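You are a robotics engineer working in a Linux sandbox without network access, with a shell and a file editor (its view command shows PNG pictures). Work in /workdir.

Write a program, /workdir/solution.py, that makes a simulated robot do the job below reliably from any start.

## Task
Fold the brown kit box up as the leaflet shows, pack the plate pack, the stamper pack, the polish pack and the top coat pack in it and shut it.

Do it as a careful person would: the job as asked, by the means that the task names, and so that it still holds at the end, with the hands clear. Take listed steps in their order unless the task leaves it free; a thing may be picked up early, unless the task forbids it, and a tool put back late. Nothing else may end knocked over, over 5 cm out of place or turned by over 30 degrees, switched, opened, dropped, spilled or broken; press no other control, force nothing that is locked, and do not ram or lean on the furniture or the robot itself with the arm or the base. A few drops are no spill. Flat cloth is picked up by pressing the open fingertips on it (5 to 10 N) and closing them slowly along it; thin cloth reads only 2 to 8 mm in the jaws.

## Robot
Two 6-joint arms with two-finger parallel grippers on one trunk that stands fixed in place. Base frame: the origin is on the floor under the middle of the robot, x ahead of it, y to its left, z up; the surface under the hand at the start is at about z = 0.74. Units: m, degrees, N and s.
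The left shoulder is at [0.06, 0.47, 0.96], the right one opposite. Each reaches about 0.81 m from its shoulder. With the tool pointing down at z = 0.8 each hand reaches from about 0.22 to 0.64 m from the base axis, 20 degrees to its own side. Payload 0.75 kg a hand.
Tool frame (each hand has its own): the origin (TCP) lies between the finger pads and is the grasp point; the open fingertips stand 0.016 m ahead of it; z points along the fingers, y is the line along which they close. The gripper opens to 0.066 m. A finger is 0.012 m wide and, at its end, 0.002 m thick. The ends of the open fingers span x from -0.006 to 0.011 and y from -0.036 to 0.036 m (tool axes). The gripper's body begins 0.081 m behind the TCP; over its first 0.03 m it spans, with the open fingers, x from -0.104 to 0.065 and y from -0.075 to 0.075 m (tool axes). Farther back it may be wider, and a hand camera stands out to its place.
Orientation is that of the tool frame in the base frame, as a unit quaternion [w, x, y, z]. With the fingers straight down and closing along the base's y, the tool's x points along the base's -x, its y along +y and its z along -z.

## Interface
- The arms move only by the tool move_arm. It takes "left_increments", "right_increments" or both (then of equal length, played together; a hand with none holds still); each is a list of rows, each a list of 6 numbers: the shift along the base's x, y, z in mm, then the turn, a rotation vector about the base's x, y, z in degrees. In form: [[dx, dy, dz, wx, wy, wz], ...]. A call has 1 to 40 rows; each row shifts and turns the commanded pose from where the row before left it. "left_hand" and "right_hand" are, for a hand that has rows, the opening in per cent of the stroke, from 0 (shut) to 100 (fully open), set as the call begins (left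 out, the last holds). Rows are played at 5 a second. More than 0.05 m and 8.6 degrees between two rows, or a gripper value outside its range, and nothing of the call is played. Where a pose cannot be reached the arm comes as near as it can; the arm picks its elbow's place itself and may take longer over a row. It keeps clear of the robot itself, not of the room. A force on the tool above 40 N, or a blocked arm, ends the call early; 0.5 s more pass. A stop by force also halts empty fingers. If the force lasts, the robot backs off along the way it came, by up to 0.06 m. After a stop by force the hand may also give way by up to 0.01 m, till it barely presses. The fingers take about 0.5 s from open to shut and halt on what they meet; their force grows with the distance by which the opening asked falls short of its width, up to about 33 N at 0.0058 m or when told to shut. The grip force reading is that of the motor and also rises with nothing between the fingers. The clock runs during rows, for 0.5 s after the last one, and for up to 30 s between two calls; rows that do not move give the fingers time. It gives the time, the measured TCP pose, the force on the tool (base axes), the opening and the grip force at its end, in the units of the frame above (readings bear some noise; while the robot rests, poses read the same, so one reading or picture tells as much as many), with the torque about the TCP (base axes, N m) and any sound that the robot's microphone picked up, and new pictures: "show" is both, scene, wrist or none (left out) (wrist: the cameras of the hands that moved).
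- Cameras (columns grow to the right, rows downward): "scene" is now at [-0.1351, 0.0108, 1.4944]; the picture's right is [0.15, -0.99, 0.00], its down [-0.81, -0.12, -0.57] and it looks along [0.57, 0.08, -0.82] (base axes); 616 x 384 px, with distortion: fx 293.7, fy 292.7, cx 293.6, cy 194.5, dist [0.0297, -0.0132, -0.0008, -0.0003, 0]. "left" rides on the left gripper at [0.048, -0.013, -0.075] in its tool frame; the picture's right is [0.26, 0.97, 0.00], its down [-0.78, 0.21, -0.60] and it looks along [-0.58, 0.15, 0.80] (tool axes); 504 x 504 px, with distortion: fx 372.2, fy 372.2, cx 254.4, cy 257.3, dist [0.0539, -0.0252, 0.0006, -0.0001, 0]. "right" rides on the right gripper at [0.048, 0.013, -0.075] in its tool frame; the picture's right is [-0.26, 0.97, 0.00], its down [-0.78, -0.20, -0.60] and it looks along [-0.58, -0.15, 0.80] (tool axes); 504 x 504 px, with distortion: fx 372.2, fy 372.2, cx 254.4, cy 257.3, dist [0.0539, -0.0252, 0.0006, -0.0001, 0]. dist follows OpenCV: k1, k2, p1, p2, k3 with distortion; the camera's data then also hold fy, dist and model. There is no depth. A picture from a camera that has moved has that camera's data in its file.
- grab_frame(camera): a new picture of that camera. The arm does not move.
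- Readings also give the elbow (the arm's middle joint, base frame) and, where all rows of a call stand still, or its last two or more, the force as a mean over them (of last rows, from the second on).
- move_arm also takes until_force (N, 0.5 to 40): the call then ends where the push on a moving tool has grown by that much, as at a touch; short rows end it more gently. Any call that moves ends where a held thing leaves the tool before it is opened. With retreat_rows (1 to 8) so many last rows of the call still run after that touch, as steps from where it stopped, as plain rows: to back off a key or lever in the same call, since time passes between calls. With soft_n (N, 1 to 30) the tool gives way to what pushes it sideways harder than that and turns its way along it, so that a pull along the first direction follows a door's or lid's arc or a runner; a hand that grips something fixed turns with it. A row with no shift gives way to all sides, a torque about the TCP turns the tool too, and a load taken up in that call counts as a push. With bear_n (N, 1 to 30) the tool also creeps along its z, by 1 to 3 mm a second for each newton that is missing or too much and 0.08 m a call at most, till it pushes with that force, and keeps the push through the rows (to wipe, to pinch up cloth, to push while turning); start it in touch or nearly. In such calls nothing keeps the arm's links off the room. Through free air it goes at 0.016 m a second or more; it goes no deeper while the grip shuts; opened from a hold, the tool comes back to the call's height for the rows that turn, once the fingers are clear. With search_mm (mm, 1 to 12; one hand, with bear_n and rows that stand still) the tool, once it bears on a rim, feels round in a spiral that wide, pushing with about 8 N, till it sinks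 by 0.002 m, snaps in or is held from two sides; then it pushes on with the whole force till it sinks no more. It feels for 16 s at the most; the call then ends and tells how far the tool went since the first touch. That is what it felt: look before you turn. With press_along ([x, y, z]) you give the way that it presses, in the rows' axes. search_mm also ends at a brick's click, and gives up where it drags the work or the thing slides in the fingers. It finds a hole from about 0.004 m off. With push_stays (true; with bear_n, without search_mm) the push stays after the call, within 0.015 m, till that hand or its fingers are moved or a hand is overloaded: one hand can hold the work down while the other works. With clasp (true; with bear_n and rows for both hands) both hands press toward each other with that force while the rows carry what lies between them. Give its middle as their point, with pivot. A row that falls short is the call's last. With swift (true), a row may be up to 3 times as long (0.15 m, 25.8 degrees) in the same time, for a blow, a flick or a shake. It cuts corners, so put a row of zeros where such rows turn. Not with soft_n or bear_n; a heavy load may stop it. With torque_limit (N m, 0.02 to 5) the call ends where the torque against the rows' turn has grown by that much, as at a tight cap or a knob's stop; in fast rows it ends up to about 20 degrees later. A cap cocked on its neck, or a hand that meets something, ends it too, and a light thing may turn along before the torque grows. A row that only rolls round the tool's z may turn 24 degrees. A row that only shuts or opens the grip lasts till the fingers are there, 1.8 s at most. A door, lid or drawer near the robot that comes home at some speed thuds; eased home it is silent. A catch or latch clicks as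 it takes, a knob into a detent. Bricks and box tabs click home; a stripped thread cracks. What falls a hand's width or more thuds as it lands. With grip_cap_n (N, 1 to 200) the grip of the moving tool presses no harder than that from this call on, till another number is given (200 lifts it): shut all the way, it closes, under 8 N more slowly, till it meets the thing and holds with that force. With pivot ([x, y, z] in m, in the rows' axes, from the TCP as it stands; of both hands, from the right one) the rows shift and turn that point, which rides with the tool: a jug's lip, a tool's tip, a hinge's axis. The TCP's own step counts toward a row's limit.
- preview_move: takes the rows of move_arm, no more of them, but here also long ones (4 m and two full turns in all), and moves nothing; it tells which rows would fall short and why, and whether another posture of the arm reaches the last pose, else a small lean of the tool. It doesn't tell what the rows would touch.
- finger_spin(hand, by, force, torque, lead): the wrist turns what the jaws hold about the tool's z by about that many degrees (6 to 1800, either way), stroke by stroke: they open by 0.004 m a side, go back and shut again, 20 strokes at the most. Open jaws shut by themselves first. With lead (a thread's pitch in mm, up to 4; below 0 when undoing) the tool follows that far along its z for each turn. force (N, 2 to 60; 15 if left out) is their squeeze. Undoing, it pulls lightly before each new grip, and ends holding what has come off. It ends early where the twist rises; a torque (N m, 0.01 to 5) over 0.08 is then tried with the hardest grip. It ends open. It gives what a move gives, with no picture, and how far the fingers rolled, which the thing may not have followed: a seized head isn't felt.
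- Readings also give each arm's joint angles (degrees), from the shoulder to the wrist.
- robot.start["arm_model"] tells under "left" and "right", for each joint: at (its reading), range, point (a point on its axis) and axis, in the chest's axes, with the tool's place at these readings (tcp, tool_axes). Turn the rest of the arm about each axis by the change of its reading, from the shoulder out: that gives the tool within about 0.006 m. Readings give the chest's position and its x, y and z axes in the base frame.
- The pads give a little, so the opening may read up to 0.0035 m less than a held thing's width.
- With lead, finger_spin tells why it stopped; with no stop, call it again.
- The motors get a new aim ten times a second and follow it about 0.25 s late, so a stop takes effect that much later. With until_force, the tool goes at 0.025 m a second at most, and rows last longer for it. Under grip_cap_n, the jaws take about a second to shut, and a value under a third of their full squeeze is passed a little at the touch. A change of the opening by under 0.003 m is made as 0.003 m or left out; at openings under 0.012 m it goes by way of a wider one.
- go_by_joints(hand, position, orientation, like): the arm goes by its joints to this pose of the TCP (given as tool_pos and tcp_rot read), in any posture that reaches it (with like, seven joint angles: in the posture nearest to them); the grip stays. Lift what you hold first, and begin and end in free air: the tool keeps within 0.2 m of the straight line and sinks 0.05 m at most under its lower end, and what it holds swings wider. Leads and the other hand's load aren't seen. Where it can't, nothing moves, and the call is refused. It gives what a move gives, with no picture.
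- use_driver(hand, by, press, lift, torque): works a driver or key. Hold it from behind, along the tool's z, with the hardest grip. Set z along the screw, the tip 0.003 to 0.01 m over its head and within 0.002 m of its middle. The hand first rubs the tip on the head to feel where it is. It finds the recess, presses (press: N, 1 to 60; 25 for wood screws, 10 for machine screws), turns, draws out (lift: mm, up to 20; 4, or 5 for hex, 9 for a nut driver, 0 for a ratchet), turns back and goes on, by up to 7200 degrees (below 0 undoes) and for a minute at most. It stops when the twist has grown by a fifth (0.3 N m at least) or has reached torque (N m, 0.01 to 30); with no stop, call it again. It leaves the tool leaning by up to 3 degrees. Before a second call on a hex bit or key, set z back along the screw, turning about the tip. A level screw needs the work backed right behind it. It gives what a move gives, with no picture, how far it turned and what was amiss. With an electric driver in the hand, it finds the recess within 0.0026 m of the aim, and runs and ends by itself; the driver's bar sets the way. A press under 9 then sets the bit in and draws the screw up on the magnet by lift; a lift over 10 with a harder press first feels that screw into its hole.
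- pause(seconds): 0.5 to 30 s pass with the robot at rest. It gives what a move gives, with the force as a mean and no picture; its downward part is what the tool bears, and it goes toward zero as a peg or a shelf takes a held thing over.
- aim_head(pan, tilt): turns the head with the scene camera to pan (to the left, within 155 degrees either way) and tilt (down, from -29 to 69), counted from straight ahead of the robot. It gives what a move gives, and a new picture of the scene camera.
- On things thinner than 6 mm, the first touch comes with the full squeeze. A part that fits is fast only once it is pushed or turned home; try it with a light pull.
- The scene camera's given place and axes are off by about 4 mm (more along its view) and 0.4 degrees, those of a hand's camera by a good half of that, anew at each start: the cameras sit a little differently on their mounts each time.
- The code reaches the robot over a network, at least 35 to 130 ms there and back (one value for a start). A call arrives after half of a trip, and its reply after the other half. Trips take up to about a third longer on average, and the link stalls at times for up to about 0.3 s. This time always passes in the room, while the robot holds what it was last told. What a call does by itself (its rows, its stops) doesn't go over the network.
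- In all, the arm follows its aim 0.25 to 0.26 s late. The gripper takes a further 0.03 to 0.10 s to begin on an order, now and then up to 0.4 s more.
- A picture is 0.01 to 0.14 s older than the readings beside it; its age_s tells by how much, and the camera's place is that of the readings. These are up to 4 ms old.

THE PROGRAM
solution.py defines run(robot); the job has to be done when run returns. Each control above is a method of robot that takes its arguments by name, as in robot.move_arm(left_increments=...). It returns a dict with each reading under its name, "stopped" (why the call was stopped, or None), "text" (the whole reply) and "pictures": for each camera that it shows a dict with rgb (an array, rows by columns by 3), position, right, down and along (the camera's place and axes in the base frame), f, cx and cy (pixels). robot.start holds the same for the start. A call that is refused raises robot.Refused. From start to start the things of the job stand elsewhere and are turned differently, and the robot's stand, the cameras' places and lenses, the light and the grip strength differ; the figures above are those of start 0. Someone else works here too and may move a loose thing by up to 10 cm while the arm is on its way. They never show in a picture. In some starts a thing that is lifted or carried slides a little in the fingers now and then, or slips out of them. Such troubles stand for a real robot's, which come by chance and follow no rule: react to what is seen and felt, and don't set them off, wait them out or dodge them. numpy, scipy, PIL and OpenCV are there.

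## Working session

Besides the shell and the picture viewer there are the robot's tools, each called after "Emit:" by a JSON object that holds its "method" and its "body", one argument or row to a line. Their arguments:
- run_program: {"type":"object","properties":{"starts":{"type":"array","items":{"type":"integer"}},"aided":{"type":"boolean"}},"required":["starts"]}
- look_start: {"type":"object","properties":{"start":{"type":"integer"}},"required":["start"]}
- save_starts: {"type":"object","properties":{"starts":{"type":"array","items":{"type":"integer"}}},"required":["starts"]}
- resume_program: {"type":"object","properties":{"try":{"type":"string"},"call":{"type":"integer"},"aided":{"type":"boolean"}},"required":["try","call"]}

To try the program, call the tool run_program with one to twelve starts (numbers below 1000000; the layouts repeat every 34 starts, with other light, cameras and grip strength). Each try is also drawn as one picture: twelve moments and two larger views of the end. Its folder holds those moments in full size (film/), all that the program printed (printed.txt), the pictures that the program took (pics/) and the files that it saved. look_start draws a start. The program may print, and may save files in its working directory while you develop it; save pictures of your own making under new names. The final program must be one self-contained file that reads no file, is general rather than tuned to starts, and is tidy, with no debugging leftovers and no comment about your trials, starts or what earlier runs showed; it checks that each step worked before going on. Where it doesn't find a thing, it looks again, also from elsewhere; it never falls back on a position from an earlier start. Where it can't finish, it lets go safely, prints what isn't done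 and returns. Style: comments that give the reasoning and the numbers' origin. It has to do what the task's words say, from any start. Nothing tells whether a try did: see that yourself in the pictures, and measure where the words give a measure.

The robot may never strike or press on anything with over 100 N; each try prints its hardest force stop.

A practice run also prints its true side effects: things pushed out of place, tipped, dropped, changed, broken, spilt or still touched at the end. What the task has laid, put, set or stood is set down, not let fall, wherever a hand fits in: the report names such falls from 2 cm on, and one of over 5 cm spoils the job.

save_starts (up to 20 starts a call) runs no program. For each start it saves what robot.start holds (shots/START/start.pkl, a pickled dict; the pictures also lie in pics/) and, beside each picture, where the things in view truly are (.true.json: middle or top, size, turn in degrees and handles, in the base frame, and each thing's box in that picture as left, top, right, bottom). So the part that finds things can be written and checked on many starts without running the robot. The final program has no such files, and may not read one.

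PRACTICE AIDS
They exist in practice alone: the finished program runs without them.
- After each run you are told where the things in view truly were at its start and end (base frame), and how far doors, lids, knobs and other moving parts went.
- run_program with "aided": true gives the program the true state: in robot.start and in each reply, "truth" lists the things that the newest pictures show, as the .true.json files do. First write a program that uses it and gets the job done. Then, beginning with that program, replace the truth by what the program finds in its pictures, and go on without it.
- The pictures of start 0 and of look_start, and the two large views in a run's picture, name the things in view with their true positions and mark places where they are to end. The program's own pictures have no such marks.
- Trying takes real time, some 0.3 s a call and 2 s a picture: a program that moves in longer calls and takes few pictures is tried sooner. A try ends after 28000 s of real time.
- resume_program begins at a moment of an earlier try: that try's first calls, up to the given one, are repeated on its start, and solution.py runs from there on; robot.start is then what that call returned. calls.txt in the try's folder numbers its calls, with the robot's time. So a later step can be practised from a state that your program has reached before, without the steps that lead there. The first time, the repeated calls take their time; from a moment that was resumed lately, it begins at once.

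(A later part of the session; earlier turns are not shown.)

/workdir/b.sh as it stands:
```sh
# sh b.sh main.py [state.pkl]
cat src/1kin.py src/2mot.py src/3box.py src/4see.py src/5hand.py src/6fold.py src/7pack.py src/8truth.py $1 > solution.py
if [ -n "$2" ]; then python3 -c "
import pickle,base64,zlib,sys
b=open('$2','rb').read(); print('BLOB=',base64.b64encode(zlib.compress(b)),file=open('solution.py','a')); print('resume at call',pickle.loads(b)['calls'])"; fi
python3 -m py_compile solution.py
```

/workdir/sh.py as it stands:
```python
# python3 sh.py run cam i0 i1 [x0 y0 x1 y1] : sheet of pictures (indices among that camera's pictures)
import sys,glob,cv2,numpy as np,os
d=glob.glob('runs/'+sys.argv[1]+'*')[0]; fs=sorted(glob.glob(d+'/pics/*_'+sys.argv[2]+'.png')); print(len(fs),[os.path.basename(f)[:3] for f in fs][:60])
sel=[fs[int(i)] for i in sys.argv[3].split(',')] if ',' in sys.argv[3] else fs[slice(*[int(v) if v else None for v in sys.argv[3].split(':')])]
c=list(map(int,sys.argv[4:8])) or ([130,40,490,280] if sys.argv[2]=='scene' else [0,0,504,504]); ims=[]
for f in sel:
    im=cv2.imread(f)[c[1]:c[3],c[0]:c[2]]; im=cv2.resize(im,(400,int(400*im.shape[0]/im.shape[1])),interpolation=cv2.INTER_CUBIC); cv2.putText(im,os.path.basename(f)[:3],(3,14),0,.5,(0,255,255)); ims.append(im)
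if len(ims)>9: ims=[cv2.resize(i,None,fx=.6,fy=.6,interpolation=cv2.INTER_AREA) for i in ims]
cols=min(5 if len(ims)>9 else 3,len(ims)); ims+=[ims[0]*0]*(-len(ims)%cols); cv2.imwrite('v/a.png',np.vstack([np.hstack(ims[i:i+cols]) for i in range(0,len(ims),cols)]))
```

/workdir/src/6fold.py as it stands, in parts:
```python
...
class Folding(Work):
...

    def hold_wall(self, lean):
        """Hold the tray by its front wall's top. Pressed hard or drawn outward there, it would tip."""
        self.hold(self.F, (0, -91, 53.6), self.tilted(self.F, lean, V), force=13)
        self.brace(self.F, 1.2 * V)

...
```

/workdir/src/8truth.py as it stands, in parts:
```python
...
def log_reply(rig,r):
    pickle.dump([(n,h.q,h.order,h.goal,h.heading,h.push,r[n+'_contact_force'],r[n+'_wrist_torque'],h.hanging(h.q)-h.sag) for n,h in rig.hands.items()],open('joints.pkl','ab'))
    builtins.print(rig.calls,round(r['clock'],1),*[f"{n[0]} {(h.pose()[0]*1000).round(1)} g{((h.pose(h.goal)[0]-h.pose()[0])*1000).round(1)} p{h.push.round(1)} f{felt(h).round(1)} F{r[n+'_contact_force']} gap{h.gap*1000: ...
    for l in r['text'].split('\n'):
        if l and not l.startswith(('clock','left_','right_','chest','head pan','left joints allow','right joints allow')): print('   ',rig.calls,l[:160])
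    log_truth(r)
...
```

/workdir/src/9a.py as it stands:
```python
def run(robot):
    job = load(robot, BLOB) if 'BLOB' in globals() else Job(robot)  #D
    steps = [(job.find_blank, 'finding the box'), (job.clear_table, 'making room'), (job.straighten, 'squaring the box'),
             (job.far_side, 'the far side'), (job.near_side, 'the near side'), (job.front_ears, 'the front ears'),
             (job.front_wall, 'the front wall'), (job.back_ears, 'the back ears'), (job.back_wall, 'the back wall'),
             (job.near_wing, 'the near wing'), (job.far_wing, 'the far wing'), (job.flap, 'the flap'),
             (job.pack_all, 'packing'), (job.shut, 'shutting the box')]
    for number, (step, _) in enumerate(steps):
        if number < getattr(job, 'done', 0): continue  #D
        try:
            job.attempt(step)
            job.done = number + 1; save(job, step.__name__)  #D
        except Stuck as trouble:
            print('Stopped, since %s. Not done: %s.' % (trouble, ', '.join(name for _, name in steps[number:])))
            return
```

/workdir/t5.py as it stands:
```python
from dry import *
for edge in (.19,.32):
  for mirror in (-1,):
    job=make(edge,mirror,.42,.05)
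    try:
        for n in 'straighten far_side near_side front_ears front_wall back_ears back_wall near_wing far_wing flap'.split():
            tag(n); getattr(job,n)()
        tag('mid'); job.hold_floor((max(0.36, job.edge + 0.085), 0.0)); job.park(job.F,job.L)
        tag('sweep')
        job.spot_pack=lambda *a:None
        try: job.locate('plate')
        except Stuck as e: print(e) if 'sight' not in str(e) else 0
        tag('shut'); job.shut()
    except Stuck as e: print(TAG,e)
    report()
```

```bash
cd /workdir && sed -i 's/def hold_wall(self, lean)/def hold_wall(self)/; s/self.tilted(self.F, lean, V), force=13/self.tilted(self.F, 25, V), force=13/; s/self.hold_wall(2[05])/self.hold_wall()/' src/6fold.py src/7pack.py && python3 t5.py | grep -o 'back_ears: hands=[0-9]*' ; sh b.sh src/9a.py && cat > o.sh <<'E'
# sh o.sh [lines] : last lines of each try of the newest batch (folders newer than solution.py)
for d in $(find runs -mindepth 1 -maxdepth 1 -newer solution.py | sort); do echo "== $d $(wc -l < $d/out.txt)"; tail -${1:-200} $d/out.txt | cut -c1-170; grep -v '^$' $d/printed.txt | tail -3 | cut -c1-200; done
E
```

```text
back_ears: hands=30
back_ears: hands=30
```

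Emit:
{"method": "run_program", "body": {
  "starts": [16,2,7,0,11],
  "aided": true
}}

```text
start 16: the program ran to its end; ended at 634 s after 381 calls; force stops 0; side effects: none; picture: runs/063_start16/film.png
truly, at the start (base frame, m): brown kit box middle [0.387, 0.099, 0.741], turned 175.0 degrees; plate pack middle [0.609, -0.363, 0.749], turned -63.0 degrees; brown kit box inside top [0.387, 0.098, 0.742], turned 175.0 degrees; stamper pack middle [0.349, -0.435, 0.753], turned 3.0 degrees; polish pack middle [0.396, 0.381, 0.753], turned 74.0 degrees; top coat pack middle [0.642, 0.427, 0.753], turned -33.0 degrees; brown kit box lid middle [0.366, -0.138, 0.741], turned to 0.0 degrees (shut 90.0, open 0.0); brown kit box left lid wing middle [0.474, -0.151, 0.741], turned to 0.0 degrees (shut 90.0, open 0.0); brown kit box lid flap middle [0.356, -0.25, 0.741], turned to 0.0 degrees (shut 90.0, open 0.0); brown kit box right lid wing middle [0.258, -0.132, 0.741], turned to 0.0 degrees (shut 90.0, open 0.0); brown kit box back wall middle [0.376, -0.021, 0.741], turned to -0.0 degrees (shut 90.0, open 0.0); brown kit box front wall middle [0.398, 0.219, 0.741], turned to -0.0 degrees (shut 90.0, open 0.0); brown kit box wall top middle [0.4, 0.248, 0.741], turned to -0.0 degrees (shut 90.0, open 0.0); brown kit box left back ear middle [0.493, -0.031, 0.741], turned to 0.0 degrees (shut 90.0, open 0.0); brown kit box right front ear middle [0.282, 0.23, 0.741], turned to -0.0 degrees (shut 90.0, open 0.0); brown kit box inner wall middle [0.403, 0.275, 0.741], turned to -0.0 degrees (shut 90.0, open 0.0)
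truly, at the end (base frame, m): brown kit box middle [0.413, 0.104, 0.741], turned 178.0 degrees; plate pack middle [0.45, -0.535, 0.749], turned 1.0 degrees; brown kit box inside top [0.413, 0.102, 0.742], turned 178.0 degrees; stamper pack middle [0.591, -0.536, 0.753], turned 0.0 degrees; polish pack middle [0.338, 0.542, 0.753], turned 1.0 degrees; top coat pack middle [0.483, 0.541, 0.753], turned 0.0 degrees; brown kit box inner wall middle [0.418, 0.281, 0.741], turned to 0.1 degrees (shut 90.0, open 0.0); brown kit box lid flap middle [0.402, -0.247, 0.741], turned to 0.0 degrees (shut 90.0, open 0.0); brown kit box right front ear middle [0.344, 0.197, 0.775], turned to 91.6 degrees (shut 90.0, open 0.0); brown kit box wall top middle [0.417, 0.253, 0.741], turned to -0.1 degrees (shut 90.0, open 0.0); brown kit box front wall middle [0.416, 0.224, 0.741], turned to 0.2 degrees (shut 90.0, open 0.0)
truly, parts that move: brown kit box lid turns from 90 (shut) to 0 (open) degrees: 0 at the start, 0 to 0 on the way, -0 at the end; brown kit box left lid wing turns from 90 (shut) to 0 (open) degrees: 0 at the start, 0 to 0.1 on the way, 0.1 at the end; brown kit box lid flap turns from 90 (shut) to 0 (open) degrees: 0 at the start, 0 to 0 on the way, 0 at the end; brown kit box right lid wing turns from 90 (shut) to 0 (open) degrees: 0 at the start, 0 to 0.1 on the way, 0.1 at the end; brown kit box back wall turns from 90 (shut) to 0 (open) degrees: -0 at the start, -0 to -0 on the way, -0 at the end; brown kit box front wall turns from 90 (shut) to 0 (open) degrees: -0 at the start, -0 to 0.4 on the way, 0.2 at the end; brown kit box wall top turns from 90 (shut) to 0 (open) degrees: -0 at the start, -0.1 to -0 on the way, -0.1 at the end; brown kit box left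 back ear turns from 90 (shut) to 0 (open) degrees: 0 at the start, -14.3 to 0.1 on the way, 0.1 at the end

start 2: the program ran to its end; ended at 695 s after 402 calls; force stops 0; side effects: none; picture: runs/063_start2/film.png
truly, at the start (base frame, m): brown kit box middle [0.48, 0.026, 0.741], turned 162.0 degrees; plate pack middle [0.418, -0.348, 0.751], turned -13.0 degrees; brown kit box inside top [0.479, 0.025, 0.742], turned 162.0 degrees; stamper pack middle [0.548, -0.433, 0.753], turned 16.0 degrees; polish pack middle [0.439, 0.443, 0.753], turned -129.0 degrees; top coat pack middle [0.525, 0.33, 0.753], turned 140.0 degrees; brown kit box lid middle [0.407, -0.2, 0.741], turned to 0.0 degrees (shut 90.0, open 0.0); brown kit box lid flap middle [0.372, -0.308, 0.741], turned to -0.0 degrees (shut 90.0, open 0.0); brown kit box left lid wing middle [0.509, -0.237, 0.741], turned to 0.0 degrees (shut 90.0, open 0.0); brown kit box right lid wing middle [0.303, -0.171, 0.741], turned to -0.0 degrees (shut 90.0, open 0.0); brown kit box back wall middle [0.443, -0.089, 0.741], turned to -0.0 degrees (shut 90.0, open 0.0); brown kit box left back ear middle [0.554, -0.124, 0.741], turned to 0.0 degrees (shut 90.0, open 0.0); brown kit box right back ear middle [0.332, -0.053, 0.741], turned to -0.0 degrees (shut 90.0, open 0.0); brown kit box right front ear middle [0.406, 0.177, 0.741], turned to -0.0 degrees (shut 90.0, open 0.0); brown kit box right side middle [0.368, 0.062, 0.741], turned to -0.0 degrees (shut 90.0, open 0.0); brown kit box left side middle [0.591, -0.01, 0.741], turned to 0.0 degrees (shut 90.0, open 0.0)
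truly, at the end (base frame, m): brown kit box middle [0.421, 0.101, 0.741], turned 178.0 degrees; plate pack middle [0.388, -0.54, 0.749], turned 0.0 degrees; brown kit box inside top [0.421, 0.1, 0.742], turned 178.0 degrees; stamper pack middle [0.534, -0.538, 0.753], turned 0.0 degrees; polish pack middle [0.387, 0.541, 0.753], turned 180.0 degrees; top coat pack middle [0.547, 0.542, 0.753], turned -180.0 degrees; brown kit box inner wall middle [0.426, 0.278, 0.741], turned to 0.0 degrees (shut 90.0, open 0.0); brown kit box lid flap middle [0.412, -0.25, 0.741], turned to 0.1 degrees (shut 90.0, open 0.0); brown kit box right front ear middle [0.352, 0.194, 0.775], turned to 92.1 degrees (shut 90.0, open 0.0); brown kit box wall top middle [0.426, 0.25, 0.741], turned to -0.0 degrees (shut 90.0, open 0.0); brown kit box front wall middle [0.425, 0.221, 0.741], turned to 0.0 degrees (shut 90.0, open 0.0)
truly, parts that move: brown kit box lid turns from 90 (shut) to 0 (open) degrees: 0 at the start, -0.1 to 0 on the way, -0 at the end; brown kit box lid flap turns from 90 (shut) to 0 (open) degrees: -0 at the start, -0 to 0.1 on the way, 0.1 at the end; brown kit box left lid wing turns from 90 (shut) to 0 (open) degrees: 0 at the start, 0 to 0.1 on the way, 0.1 at the end; brown kit box right lid wing turns from 90 (shut) to 0 (open) degrees: -0 at the start, -0 to 0.1 on the way, 0.1 at the end; brown kit box back wall turns from 90 (shut) to 0 (open) degrees: -0 at the start, -0 to 0.1 on the way, -0 at the end; brown kit box left back ear turns from 90 (shut) to 0 (open) degrees: 0 at the start, -21 to 0 on the way, -7.5 at the end; brown kit box right back ear turns from 90 (shut) to 0 (open) degrees: -0 at the start, -17.6 to 0.1 on the way, -5 at the end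; brown kit box right front ear turns from 90 (shut) to 0 (open) degrees: -0 at the start, -17.6 to 154 on the way, 92.1 at the end

start 7: the program ran to its end; ended at 73 s after 49 calls; force stops 1, the hardest at 44 N; side effects: none; picture: runs/063_start7/film.png
truly, at the start (base frame, m): brown kit box middle [0.353, 0.097, 0.741], turned 170.0 degrees; plate pack middle [0.299, -0.27, 0.751], turned -101.0 degrees; brown kit box inside top [0.353, 0.096, 0.742], turned 170.0 degrees; stamper pack middle [0.52, -0.369, 0.753], turned -13.0 degrees; polish pack middle [0.292, 0.452, 0.753], turned 125.0 degrees; top coat pack middle [0.497, 0.574, 0.753], turned -98.0 degrees; brown kit box inner wall middle [0.383, 0.272, 0.741], turned to -0.0 degrees (shut 90.0, open 0.0); brown kit box wall top middle [0.378, 0.244, 0.741], turned to -0.0 degrees (shut 90.0, open 0.0); brown kit box front wall middle [0.374, 0.216, 0.741], turned to -0.0 degrees (shut 90.0, open 0.0); brown kit box right front ear middle [0.259, 0.237, 0.741], turned to -0.0 degrees (shut 90.0, open 0.0); brown kit box left front ear middle [0.489, 0.197, 0.741], turned to -0.0 degrees (shut 90.0, open 0.0); brown kit box back wall middle [0.332, -0.021, 0.741], turned to -0.0 degrees (shut 90.0, open 0.0); brown kit box lid middle [0.312, -0.137, 0.741], turned to -0.0 degrees (shut 90.0, open 0.0); brown kit box right lid wing middle [0.205, -0.122, 0.741], turned to 0.0 degrees (shut 90.0, open 0.0); brown kit box right back ear middle [0.217, -0.001, 0.741], turned to 0.0 degrees (shut 90.0, open 0.0); brown kit box left lid wing middle [0.418, -0.159, 0.741], turned to 0.0 degrees (shut 90.0, open 0.0)
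truly, at the end (base frame, m): brown kit box middle [0.353, 0.098, 0.741], turned 170.0 degrees; plate pack middle [0.326, -0.543, 0.749], turned 180.0 degrees; brown kit box inside top [0.353, 0.096, 0.742], turned 170.0 degrees; stamper pack middle [0.52, -0.369, 0.753], turned -13.0 degrees; polish pack middle [0.292, 0.452, 0.753], turned 125.0 degrees; top coat pack middle [0.497, 0.574, 0.753], turned -98.0 degrees; brown kit box lid flap middle [0.292, -0.248, 0.741], turned to -0.0 degrees (shut 90.0, open 0.0); brown kit box inner wall middle [0.383, 0.272, 0.741], turned to -0.0 degrees (shut 90.0, open 0.0); brown kit box right front ear middle [0.259, 0.237, 0.741], turned to 0.0 degrees (shut 90.0, open 0.0); brown kit box wall top middle [0.378, 0.244, 0.741], turned to -0.0 degrees (shut 90.0, open 0.0); brown kit box front wall middle [0.374, 0.217, 0.741], turned to 0.0 degrees (shut 90.0, open 0.0)
truly, parts that move: brown kit box inner wall turns from 90 (shut) to 0 (open) degrees: -0 at the start, -0 to -0 on the way, -0 at the end; brown kit box wall top turns from 90 (shut) to 0 (open) degrees: -0 at the start, -0 to -0 on the way, -0 at the end; brown kit box front wall turns from 90 (shut) to 0 (open) degrees: -0 at the start, -0 to -0 on the way, 0 at the end; brown kit box right front ear turns from 90 (shut) to 0 (open) degrees: -0 at the start, -0 to -0 on the way, 0 at the end; brown kit box left front ear turns from 90 (shut) to 0 (open) degrees: -0 at the start, -0 to -0 on the way, -0 at the end; brown kit box back wall turns from 90 (shut) to 0 (open) degrees: -0 at the start, -0 to -0 on the way, -0 at the end; brown kit box lid turns from 90 (shut) to 0 (open) degrees: -0 at the start, -0 to -0 on the way, 0 at the end; brown kit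 box right lid wing turns from 90 (shut) to 0 (open) degrees: 0 at the start, 0 to 0 on the way, 0 at the end

start 0: the program ran to its end; ended at 175 s after 128 calls; force stops 1, the hardest at 40 N; side effects: none; picture: runs/063_start0/film.png
truly, at the start (base frame, m): brown kit box middle [0.338, 0.119, 0.741], turned 4.0 degrees; plate pack middle [0.475, -0.374, 0.749], turned -14.0 degrees; brown kit box inside top [0.338, 0.121, 0.742], turned 4.0 degrees; stamper pack middle [0.29, -0.239, 0.753], turned -48.0 degrees; polish pack middle [0.557, 0.337, 0.753], turned 129.0 degrees; top coat pack middle [0.557, 0.517, 0.753], turned 156.0 degrees; brown kit box inner wall middle [0.349, -0.057, 0.741], turned to -0.0 degrees (shut 90.0, open 0.0); brown kit box wall top middle [0.347, -0.029, 0.741], turned to -0.0 degrees (shut 90.0, open 0.0); brown kit box front wall middle [0.346, -0.001, 0.741], turned to -0.0 degrees (shut 90.0, open 0.0); brown kit box left front ear middle [0.229, -0.009, 0.741], turned to -0.0 degrees (shut 90.0, open 0.0); brown kit box right front ear middle [0.462, 0.005, 0.741], turned to -0.0 degrees (shut 90.0, open 0.0); brown kit box right lid wing middle [0.431, 0.367, 0.741], turned to 0.0 degrees (shut 90.0, open 0.0); brown kit box lid middle [0.323, 0.357, 0.741], turned to 0.0 degrees (shut 90.0, open 0.0); brown kit box right back ear middle [0.447, 0.246, 0.741], turned to 0.0 degrees (shut 90.0, open 0.0); brown kit box back wall middle [0.331, 0.24, 0.741], turned to -0.0 degrees (shut 90.0, open 0.0); brown kit box left side middle [0.221, 0.112, 0.741], turned to -0.0 degrees (shut 90.0, open 0.0)
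truly, at the end (base frame, m): brown kit box middle [0.341, 0.117, 0.741], turned 3.0 degrees; plate pack middle [0.461, -0.546, 0.749], turned 0.0 degrees; brown kit box inside top [0.341, 0.118, 0.742], turned 3.0 degrees; stamper pack middle [0.319, -0.547, 0.753], turned -180.0 degrees; polish pack middle [0.331, 0.535, 0.753], turned 180.0 degrees; top coat pack middle [0.557, 0.517, 0.753], turned 156.0 degrees; brown kit box lid flap middle [0.322, 0.467, 0.741], turned to 0.0 degrees (shut 90.0, open 0.0); brown kit box left lid wing middle [0.22, 0.352, 0.741], turned to 0.2 degrees (shut 90.0, open 0.0); brown kit box lid middle [0.328, 0.354, 0.741], turned to 0.0 degrees (shut 90.0, open 0.0); brown kit box right lid wing middle [0.436, 0.364, 0.741], turned to 0.1 degrees (shut 90.0, open 0.0); brown kit box back wall middle [0.335, 0.237, 0.741], turned to -0.0 degrees (shut 90.0, open 0.0); brown kit box left back ear middle [0.218, 0.23, 0.741], turned to 0.0 degrees (shut 90.0, open 0.0); brown kit box right back ear middle [0.451, 0.243, 0.741], turned to 0.0 degrees (shut 90.0, open 0.0)
truly, parts that move: brown kit box inner wall turns from 90 (shut) to 0 (open) degrees: -0 at the start, -0 to 0.2 on the way, 0.2 at the end; brown kit box wall top turns from 90 (shut) to 0 (open) degrees: -0 at the start, -0.2 to -0 on the way, -0.2 at the end; brown kit box front wall turns from 90 (shut) to 0 (open) degrees: -0 at the start, -0 to -0 on the way, 0 at the end; brown kit box left front ear turns from 90 (shut) to 0 (open) degrees: -0 at the start, -0 to -0 on the way, 0 at the end; brown kit box right front ear turns from 90 (shut) to 0 (open) degrees: -0 at the start, -0 to -0 on the way, 0 at the end; brown kit box right lid wing turns from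 90 (shut) to 0 (open) degrees: 0 at the start, 0 to 0.1 on the way, 0.1 at the end; brown kit box lid turns from 90 (shut) to 0 (open) degrees: 0 at the start, 0 to 0 on the way, 0 at the end; brown kit box right back ear turns from 90 (shut) to 0 (open) degrees: 0 at the start, 0 to 0 on the way, 0 at the end

start 11: the program ran to its end; ended at 473 s after 322 calls; force stops 1, the hardest at 42 N; side effects: none; picture: runs/063_start11/film.png
truly, at the start (base frame, m): brown kit box middle [0.437, -0.027, 0.741], turned 179.0 degrees; plate pack middle [0.512, -0.409, 0.751], turned -52.0 degrees; brown kit box inside top [0.437, -0.028, 0.742], turned 179.0 degrees; stamper pack middle [0.666, -0.313, 0.753], turned 113.0 degrees; polish pack middle [0.4, 0.354, 0.753], turned 47.0 degrees; top coat pack middle [0.511, 0.458, 0.753], turned -8.0 degrees; brown kit box right front ear middle [0.322, 0.096, 0.741], turned to -0.0 degrees (shut 90.0, open 0.0); brown kit box right back ear middle [0.318, -0.145, 0.741], turned to 0.0 degrees (shut 90.0, open 0.0); brown kit box wall top middle [0.44, 0.122, 0.741], turned to -0.0 degrees (shut 90.0, open 0.0); brown kit box front wall middle [0.439, 0.094, 0.741], turned to -0.0 degrees (shut 90.0, open 0.0); brown kit box inner wall middle [0.44, 0.15, 0.741], turned to -0.0 degrees (shut 90.0, open 0.0); brown kit box right side middle [0.32, -0.025, 0.741], turned to -0.0 degrees (shut 90.0, open 0.0); brown kit box back wall middle [0.435, -0.148, 0.741], turned to -0.0 degrees (shut 90.0, open 0.0); brown kit box right lid wing middle [0.325, -0.267, 0.741], turned to -0.0 degrees (shut 90.0, open 0.0); brown kit box lid middle [0.433, -0.265, 0.741], turned to 0.0 degrees (shut 90.0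, open 0.0); brown kit box left front ear middle [0.556, 0.092, 0.741], turned to 0.0 degrees (shut 90.0, open 0.0)
truly, at the end (base frame, m): brown kit box middle [0.41, 0.088, 0.741], turned 178.0 degrees; plate pack middle [0.547, -0.54, 0.749], turned 0.0 degrees; brown kit box inside top [0.409, 0.087, 0.742], turned 178.0 degrees; stamper pack middle [0.39, -0.543, 0.753], turned 179.0 degrees; polish pack middle [0.395, 0.536, 0.753], turned 0.0 degrees; top coat pack middle [0.558, 0.532, 0.753], turned 0.0 degrees; brown kit box inner wall middle [0.417, 0.265, 0.741], turned to 0.0 degrees (shut 90.0, open 0.0); brown kit box lid flap middle [0.395, -0.262, 0.741], turned to 0.1 degrees (shut 90.0, open 0.0); brown kit box right front ear middle [0.344, 0.191, 0.773], turned to 74.2 degrees (shut 90.0, open 0.0); brown kit box wall top middle [0.416, 0.237, 0.741], turned to -0.0 degrees (shut 90.0, open 0.0); brown kit box front wall middle [0.415, 0.209, 0.741], turned to 0.0 degrees (shut 90.0, open 0.0); brown kit box right lid wing middle [0.291, -0.149, 0.741], turned to 0.1 degrees (shut 90.0, open 0.0)
truly, parts that move: brown kit box right front ear turns from 90 (shut) to 0 (open) degrees: -0 at the start, -1.9 to 142.1 on the way, 74.2 at the end; brown kit box right back ear turns from 90 (shut) to 0 (open) degrees: 0 at the start, -1.8 to 0.1 on the way, -1.2 at the end; brown kit box wall top turns from 90 (shut) to 0 (open) degrees: -0 at the start, -0.1 to -0 on the way, -0 at the end; brown kit box front wall turns from 90 (shut) to 0 (open) degrees: -0 at the start, -0 to -0 on the way, 0 at the end; brown kit box inner wall turns from 90 (shut) to 0 (open) degrees: -0 at the start, -0 to 0.2 on the way, 0 at the end; brown kit box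 right side turns from 90 (shut) to 0 (open) degrees: -0 at the start, -2 to 138.3 on the way, 76 at the end; brown kit box back wall turns from 90 (shut) to 0 (open) degrees: -0 at the start, -0 to 0.1 on the way, -0 at the end; brown kit box right lid wing turns from 90 (shut) to 0 (open) degrees: -0 at the start, -0 to 0.1 on the way, 0.1 at the end
```

```bash
cd /workdir && sh o.sh 7
```

```text
== runs/063_start0 18
    123 stops so far: 1, the hardest at 40 N
    124 stops so far: 1, the hardest at 40 N
    125 stops so far: 1, the hardest at 40 N
    126 stops so far: 1, the hardest at 40 N
    127 stops so far: 1, the hardest at 40 N
    128 stops so far: 1, the hardest at 40 N
Stopped, since the arm fell short: stopped in row 3 (left hand): the force on the tool passed its limit at 40 N (the readings are from after the stop); the commanded pose
== runs/063_start11 31
    317 stops so far: 1, the hardest at 42 N
    318 stops so far: 1, the hardest at 42 N
    319 stops so far: 1, the hardest at 42 N
    320 stops so far: 1, the hardest at 42 N
    321 stops so far: 1, the hardest at 42 N
    322 stops so far: 1, the hardest at 42 N
Stopped, since the arm fell short: stopped in row 29 (right hand): the force on the tool passed its limit at 42 N (the readings are from after the stop); the commanded po
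== runs/063_start16 34
348 measured far front ear ffe=35/92 nfe=90/92 | 422 97 -2 / 411 99 -1
349 measured near front ear nfe=20/92
356 held ffe=35/152 | 422 97 -2 / 411 98 -1
366 held ffe=90/92 nfe=20/153
STUCK the front ears would not stay folded
371 stuck nfe=90/92
Stopped, since the front ears would not stay folded. Not done: the front ears, the front wall, the back ears, the back wall, the near wing, the far wing, the flap, packin
== runs/063_start2 78
369 measured far front ear ffe=26/-8 nfe=90/92 | 433 100 -2 / 422 101 -2
370 measured near front ear nfe=20/92
377 held 
387 held ffe=90/-8 nfe=20/153 | 433 100 -2 / 421 101 -2
STUCK the front ears would not stay folded
392 stuck nfe=90/92
Stopped, since the front ears would not stay folded. Not done: the front ears, the front wall, the back ears, the back wall, the near wing, the far wing, the flap, packin
== runs/063_start7 12
    44 stops so far: 1, the hardest at 44 N
    45 stops so far: 1, the hardest at 44 N
    46 stops so far: 1, the hardest at 44 N
    47 stops so far: 1, the hardest at 44 N
    48 stops so far: 1, the hardest at 44 N
    49 stops so far: 1, the hardest at 44 N
Stopped, since the arm fell short: stopped in row 1 (right hand): the force on the tool passed its limit at 44 N (the readings are from after the stop); the commanded pos
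```

```bash
cd /workdir; sed -i "s/'head pan',/'head pan','stops so far',/" src/8truth.py; for s in 7 0 11 2; do echo "== $s"; grep -v 'stops so far' runs/063_start$s/out.txt | cut -c1-150 | head -48; done
```

```text
== 7
19 36s SAVE find_blank  | 358 99 -10 / 353 97 -10
    40 stopped in row 1 (right hand): the force on the tool passed its limit at 44 N (the readings are from after the stop); the commanded pose is now
STUCK the arm fell short: stopped in row 1 (right hand): the force on the tool passed its limit at 44 N (the readings are from after the stop); the co
41 stuck  | 358 99 -10 / 353 98 -10
Stopped, since the arm fell short: stopped in row 1 (right hand): the force on the tool passed its limit at 44 N (the readings are from after the stop
== 0
    4 fit right 25 0.33 strain 0.6
19 35s SAVE find_blank  | 341 126 3 / 338 119 4
    82 right plate [ 481.1 -370.1] 166 mis 1.0 [ 6.1  3.9 -0.2]
104 141s SAVE clear_table  | 343 125 3 / 338 119 4
    landed right 3.2
    117 stopped in row 3 (left hand): the force on the tool passed its limit at 40 N (the readings are from after the stop); the commanded pose is now
STUCK the arm fell short: stopped in row 3 (left hand): the force on the tool passed its limit at 40 N (the readings are from after the stop); the com
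118 stuck  | 343 125 3 / 341 116 3
Stopped, since the arm fell short: stopped in row 3 (left hand): the force on the tool passed its limit at 40 N (the readings are from after the stop)
== 11
19 36s SAVE find_blank  | 452 -23 -0 / 437 -27 -1
    85 right plate [ 525.  -412.7] 129 mis 1.0 [13.  -3.7  0.6]
133 179s SAVE clear_table  | 454 -23 -1 / 437 -27 -1
    landed right 3.9
148 found 0.59  | 406 85 1 / 391 80 1
151 found 0.57  | 394 97 -0 / 379 92 -1
156 214s SAVE straighten  | 394 97 -0 / 377 92 -1
189 held fs=0/143 ffe=0/-10 fbe=0/-10 ns=0/-2 | 392 95 -0 / 376 90 -1
195 measured far side fs=89/84 ffe=0 fbe=0 | 398 93 -1 / 376 90 -1
200 282s SAVE far_side fs=82/84? | 398 93 -1 / 374 87 -1
STUCK the box has been moved
206 stuck fs=82
262 held ns=0/138 nfe=0/-2 nbe=0/-2 | 487 96 -5 / 465 96 -5
268 measured near side ns=81/82 | 486 96 -4 / 465 96 -5
273 386s SAVE near_side 
295 measured far front ear  | 437 97 -4 / 419 92 -4
296 measured near front ear 
303 held fs=82/80 ffe=0/155 | 437 97 -4 / 419 91 -4
    311 stopped in row 29 (right hand): the force on the tool passed its limit at 42 N (the readings are from after the stop); the commanded pose is n
STUCK the arm fell short: stopped in row 29 (right hand): the force on the tool passed its limit at 42 N (the readings are from after the stop); the c
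312 stuck fs=82/84 ffe=90/83 ns=82/80 nfe=-1/137 | 437 97 -4 / 417 92 -4
Stopped, since the arm fell short: stopped in row 29 (right hand): the force on the tool passed its limit at 42 N (the readings are from after the sto
== 2
19 36s SAVE find_blank  | 491 24 -18 / 480 26 -18
    53 right plate [ 428.2 -351.2] 167 mis 1.3 [10.2 -3.2  0. ]
124 166s SAVE clear_table  | 491 20 -18 / 480 22 -18
    landed right 2.7
137 found 0.59  | 415 92 -3 / 405 95 -3
140 found 0.58  | 388 99 -1 / 378 101 -1
145 200s SAVE straighten  | 388 99 -1 / 377 101 -1
    landed right 2.8
177 held fs=0/6 ns=0/-5 | 387 98 -1 / 377 101 -1
183 measured far side fs=6/6 | 388 96 -1 / 377 101 -1
202 held fs=6/147 ffe=0/-21 fbe=0/-21 | 387 95 -1 / 377 101 -1
208 measured far side fs=84/87 ffe=0/-8 fbe=0/-8 | 389 95 -1 / 377 101 -1
213 309s SAVE far_side fs=82/87? ns=0/-2? | 389 95 -1 / 374 97 -1
258 held ns=0/146 nfe=0/-18 nbe=0/-18 | 483 94 -3 / 469 101 -2
264 measured near side ns=82/86 nfe=0/-5 nbe=0/-5 | 483 100 -2 / 469 101 -2
269 394s SAVE near_side 
288 measured far front ear ffe=28/-8 | 435 100 -1 / 423 101 -2
289 measured near front ear nfe=-4/-5? | 435 100 -2 / 423 101 -2
295 held  | 435 100 -2 / 422 100 -2
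305 held ffe=90/-8 ns=82/80 nfe=-4/150 | 435 100 -2 / 422 99 -2
    306 stopped in row 5 (left hand): the held thing left the tool; the commanded pose is now the measured one
clock: 474.5
left_tool_pos: [0.3681, 0.1644, 0.7888]
left_tcp_rot: [0.031, 0.374, 0.923, -0.079]
left_contact_force: [1.9, -2.2, 0.7]
left_wrist_torque: [0.09, 0.14, 0.04]
left_finger_gap: 0.005
left_finger_force: 0.3
left_joint angles: [41.4, 28.6, 0.0, 105.5, 11.4, 40.1, -11.1]
left_elbow: [0.2071, 0.3401, 1.1951]
right_tool_pos: [0.4169, 0.0167, 0.7605]
right_tcp_rot: [-0.176, 0.638, 0.721, 0.206]
right_contact_force: [-2.9, -4.3, 1.8]
right_wrist_torque: [0.07, 0.0, 0.03]
right_finger_gap: 0.066
right_finger_force: 0.2
right_joint angles: [47.1, 51.9, 0.0, 72.0, 35.5, 37.0, 104.9]
right_elbow: [0.2461, -0.27, 1.0977]
left joints allow a turn about the tool's z of: [160.0, -180.0]
chest position: [0.0, -0.0, 0.9601]
chest axes: [[1.0, 0.0, 0.0], [0.0, 1.0, 0.0], [0.0, 0.0, 1.0]]
head pan, tilt: [4.2, 58.6]
stopped in row 5 (left hand): the held thing left the tool; the commanded pose is now the measured one
clock: 475.4
left_tool_pos: [0.3714, 0.1681, 0.7889]
left_tcp_rot: [0.029, 0.336, 0.938, -0.081]
left_contact_force: [-0.9, -0.6, -0.1]
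left_wrist_torque: [0.01, -0.15, -0.13]
```

```bash
cd /workdir && grep -h '^\(3[6-9]\|40\) ' runs/063_start7/trace.txt | cut -c1-260; echo; grep -h '^\(11[5-9]\|120\) ' runs/063_start0/trace.txt | cut -c1-260; echo; grep -h '^\(30[6-9]\|31[0-3]\) ' runs/063_start11/trace.txt | cut -c1-260
```

```text
36 58.6 l [265.8 519.6 987.2] g[2.4 0.2 2.9] p[0. 0. 0.] f[-0.9 -0.3  0. ] F[2.0, 0.2, -0.1] gap66.0 0.1 r [ 301.8 -265.5  781.3] g[ 0.1 -0.5  0.7] p[0. 0. 0.] f[-0.1  0.4 -0. ] F[0.0, -1.6, -8.0] gap54.3 7.4
37 61.9 l [265.8 519.6 987.2] g[2.4 0.2 2.9] p[0. 0. 0.] f[-0.9 -0.3  0. ] F[1.7, 1.4, 0.2] gap66.0 0.0 r [ 330.1 -539.2  782.2] g[-0.1 -0.8 -0.2] p[0. 0. 0.] f[-0.5 -0.6  0. ] F[-4.1, 1.5, 2.4] gap54.3 7.1
39 64.2 l [265.8 519.6 987.2] g[2.4 0.2 2.9] p[0. 0. 0.] f[-0.9 -0.3  0. ] F[1.1, 0.4, 0.5] gap66.0 0.1 r [ 326.6 -540.1  748.1] g[ 3.4  0.1 -6.1] p[0. 0. 0.] f[ 3.2 -0.3 -0. ] F[-9.3, 4.9, 31.5] gap54.3 6.9
40 65.0 l [265.8 519.6 987.2] g[2.4 0.2 2.9] p[0. 0. 0.] f[-0.9 -0.3  0. ] F[1.7, 0.4, -0.7] gap66.0 0.0 r [ 326.5 -535.9  748.8] g[ 3.5 -4.1 -6.8] p[0. 0. 0.] f[ 4.1 -1.7 -0.1] F[-3.0, 1.8, 5.7] gap62.7 0.0

115 158.3 l [331.2 343.7 743.5] g[-1.1  0.8 -6. ] p[0. 0. 0.] f[ 4.7 -2.  -0.1] F[-4.6, 0.8, 23.8] gap65.9 0.1 r [354.4   4.5 742.6] g[-3.3  0.5 -6.7] p[-0. -0. -7.] f[0.3 1.7 0.4] F[-3.7, -7.1, 18.6] gap65.9 0.0
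116 159.7 l [332.2 343.8 741.4] g[-1.3  0.8 -5.8] p[-0. -0. -7.] f[ 4.2 -1.8 -0.1] F[-2.7, 1.3, 34.5] gap65.9 0.1 r [354.5   4.5 742.5] g[-3.4  0.5 -6.6] p[-0. -0. -7.] f[0.3 1.6 0.4] F[-5.1, -6.8, 17.8] gap65.9 0.1
117 160.8 l [335.5 337.1 742.1] g[  35.2 -217.    -6.5] p[ 0.4 -2.5 -8. ] f[-51.4  23.7   1. ] F[3.7, -4.0, 3.4] gap65.9 0.0 r [355.7   0.4 745.8] g[  14.9 -220.5   -9.9] p[ 0.2 -2.5 -8. ] f[13.9 61.7 15.3] F[-5.6, -10.5, 2.8] gap65.9 0.0

306 444.0 l [494.1 187.2 785.2] g[-3.7 -0.  -1.2] p[0. 0. 0.] f[-0.3  0.2 -0. ] F[-0.3, -0.4, -6.5] gap29.7 0.0 r [429.1  24.  746.5] g[-8.9  5.  -6.4] p[ -0.  -0. -26.] f[ 1.4 -3.3 -2. ] F[-0.6, 4.0, 35.7] gap65.6 0.0
307 445.2 l [494.5 186.9 827.1] g[-4.2  0.3 -2.1] p[0. 0. 0.] f[ 0.4 -0.  -0. ] F[-1.0, -0.4, -6.3] gap29.7 0.2 r [429.1  24.  746.5] g[-8.9  5.1 -6.4] p[ -0.  -0. -26.] f[ 1.4 -3.3 -2. ] F[1.4, 6.2, 35.9] gap65.6 0.0
308 448.8 l [355.5 242.9 823.4] g[-1.8 -1.8  1.6] p[0. 0. 0.] f[-1.5  1.  -0.2] F[8.7, -4.0, -3.3] gap29.7 0.0 r [429.1  23.9 746.5] g[-8.9  5.2 -6.4] p[ -0.  -0. -26.] f[ 1.5 -3.3 -2. ] F[1.6, 5.9, 36.1] gap65.6 0.1
309 450.0 l [354.8 240.9 770.7] g[-1.1  0.2  1.3] p[0. 0. 0.] f[-0.3 -0.4  0.1] F[1.9, -1.4, 3.7] gap29.7 0.1 r [429.1  23.8 746.5] g[-8.9  5.3 -6.4] p[ -0.  -0. -26.] f[ 1.5 -3.3 -2. ] F[0.3, 5.1, 36.4] gap65.6 0.1
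310 451.2 l [351.9 241.5 769.4] g[ 1.8 -0.4  2.6] p[0. 0. 0.] f[-0.7  0.4 -0.1] F[3.5, -2.2, 0.3] gap5.7 0.3 r [429.2  23.8 746.5] g[-9.   5.3 -6.4] p[ -0.  -0. -26.] f[ 1.5 -3.3 -2. ] F[0.8, 5.2, 37.1] gap65.6 0.0
311 457.5 l [370.9 148.5 776. ] g[-3.9  3.8 -4. ] p[0. 0. 0.] f[ 1.4  0.1 -0. ] F[-2.3, 1.7, -1.4] gap14.6 0.3 r [426.2  25.7 746.8] g[-5.9  3.4 -6.7] p[ -0.  -0. -26.] f[ 2.1 -3.  -1.9] F[-2.4, -3.3, 0.4] gap65.9 0.0
```

```bash
cd /workdir && ls runs/063_start16/pics | grep left | tail -14 | tr '\n' ' '; grep -n 'measured .* ear' runs/063_start16/out.txt | head -4; python3 sh.py 063_start16 left -13,-10,-2 >/dev/null; cp v/a.png v/b.png; python3 sh.py 063_start2 left -13,-10,-2 > /dev/null; python3 -c "
import cv2,numpy as np
cv2.imwrite('v/a.png',np.vstack([cv2.imread('v/b.png'),cv2.imread('v/a.png')]))"
```

```text
352_left.json 352_left.png 353_left.json 353_left.png 354_left.json 354_left.png 380_left.json 380_left.png 381_left.json 381_left.png 382_left.json 382_left.png 406_left.json 406_left.png 16:266 measured far front ear  | 423 100 -1 / 410 101 -1
17:267 measured near front ear 
20:294 measured far front ear ffe=45/84 ns=82/86 nfe=90/84 | 422 99 -2 / 410 100 -1
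21:295 measured near front ear nfe=20/84 | 421 99 -2 / 410 100 -1
```

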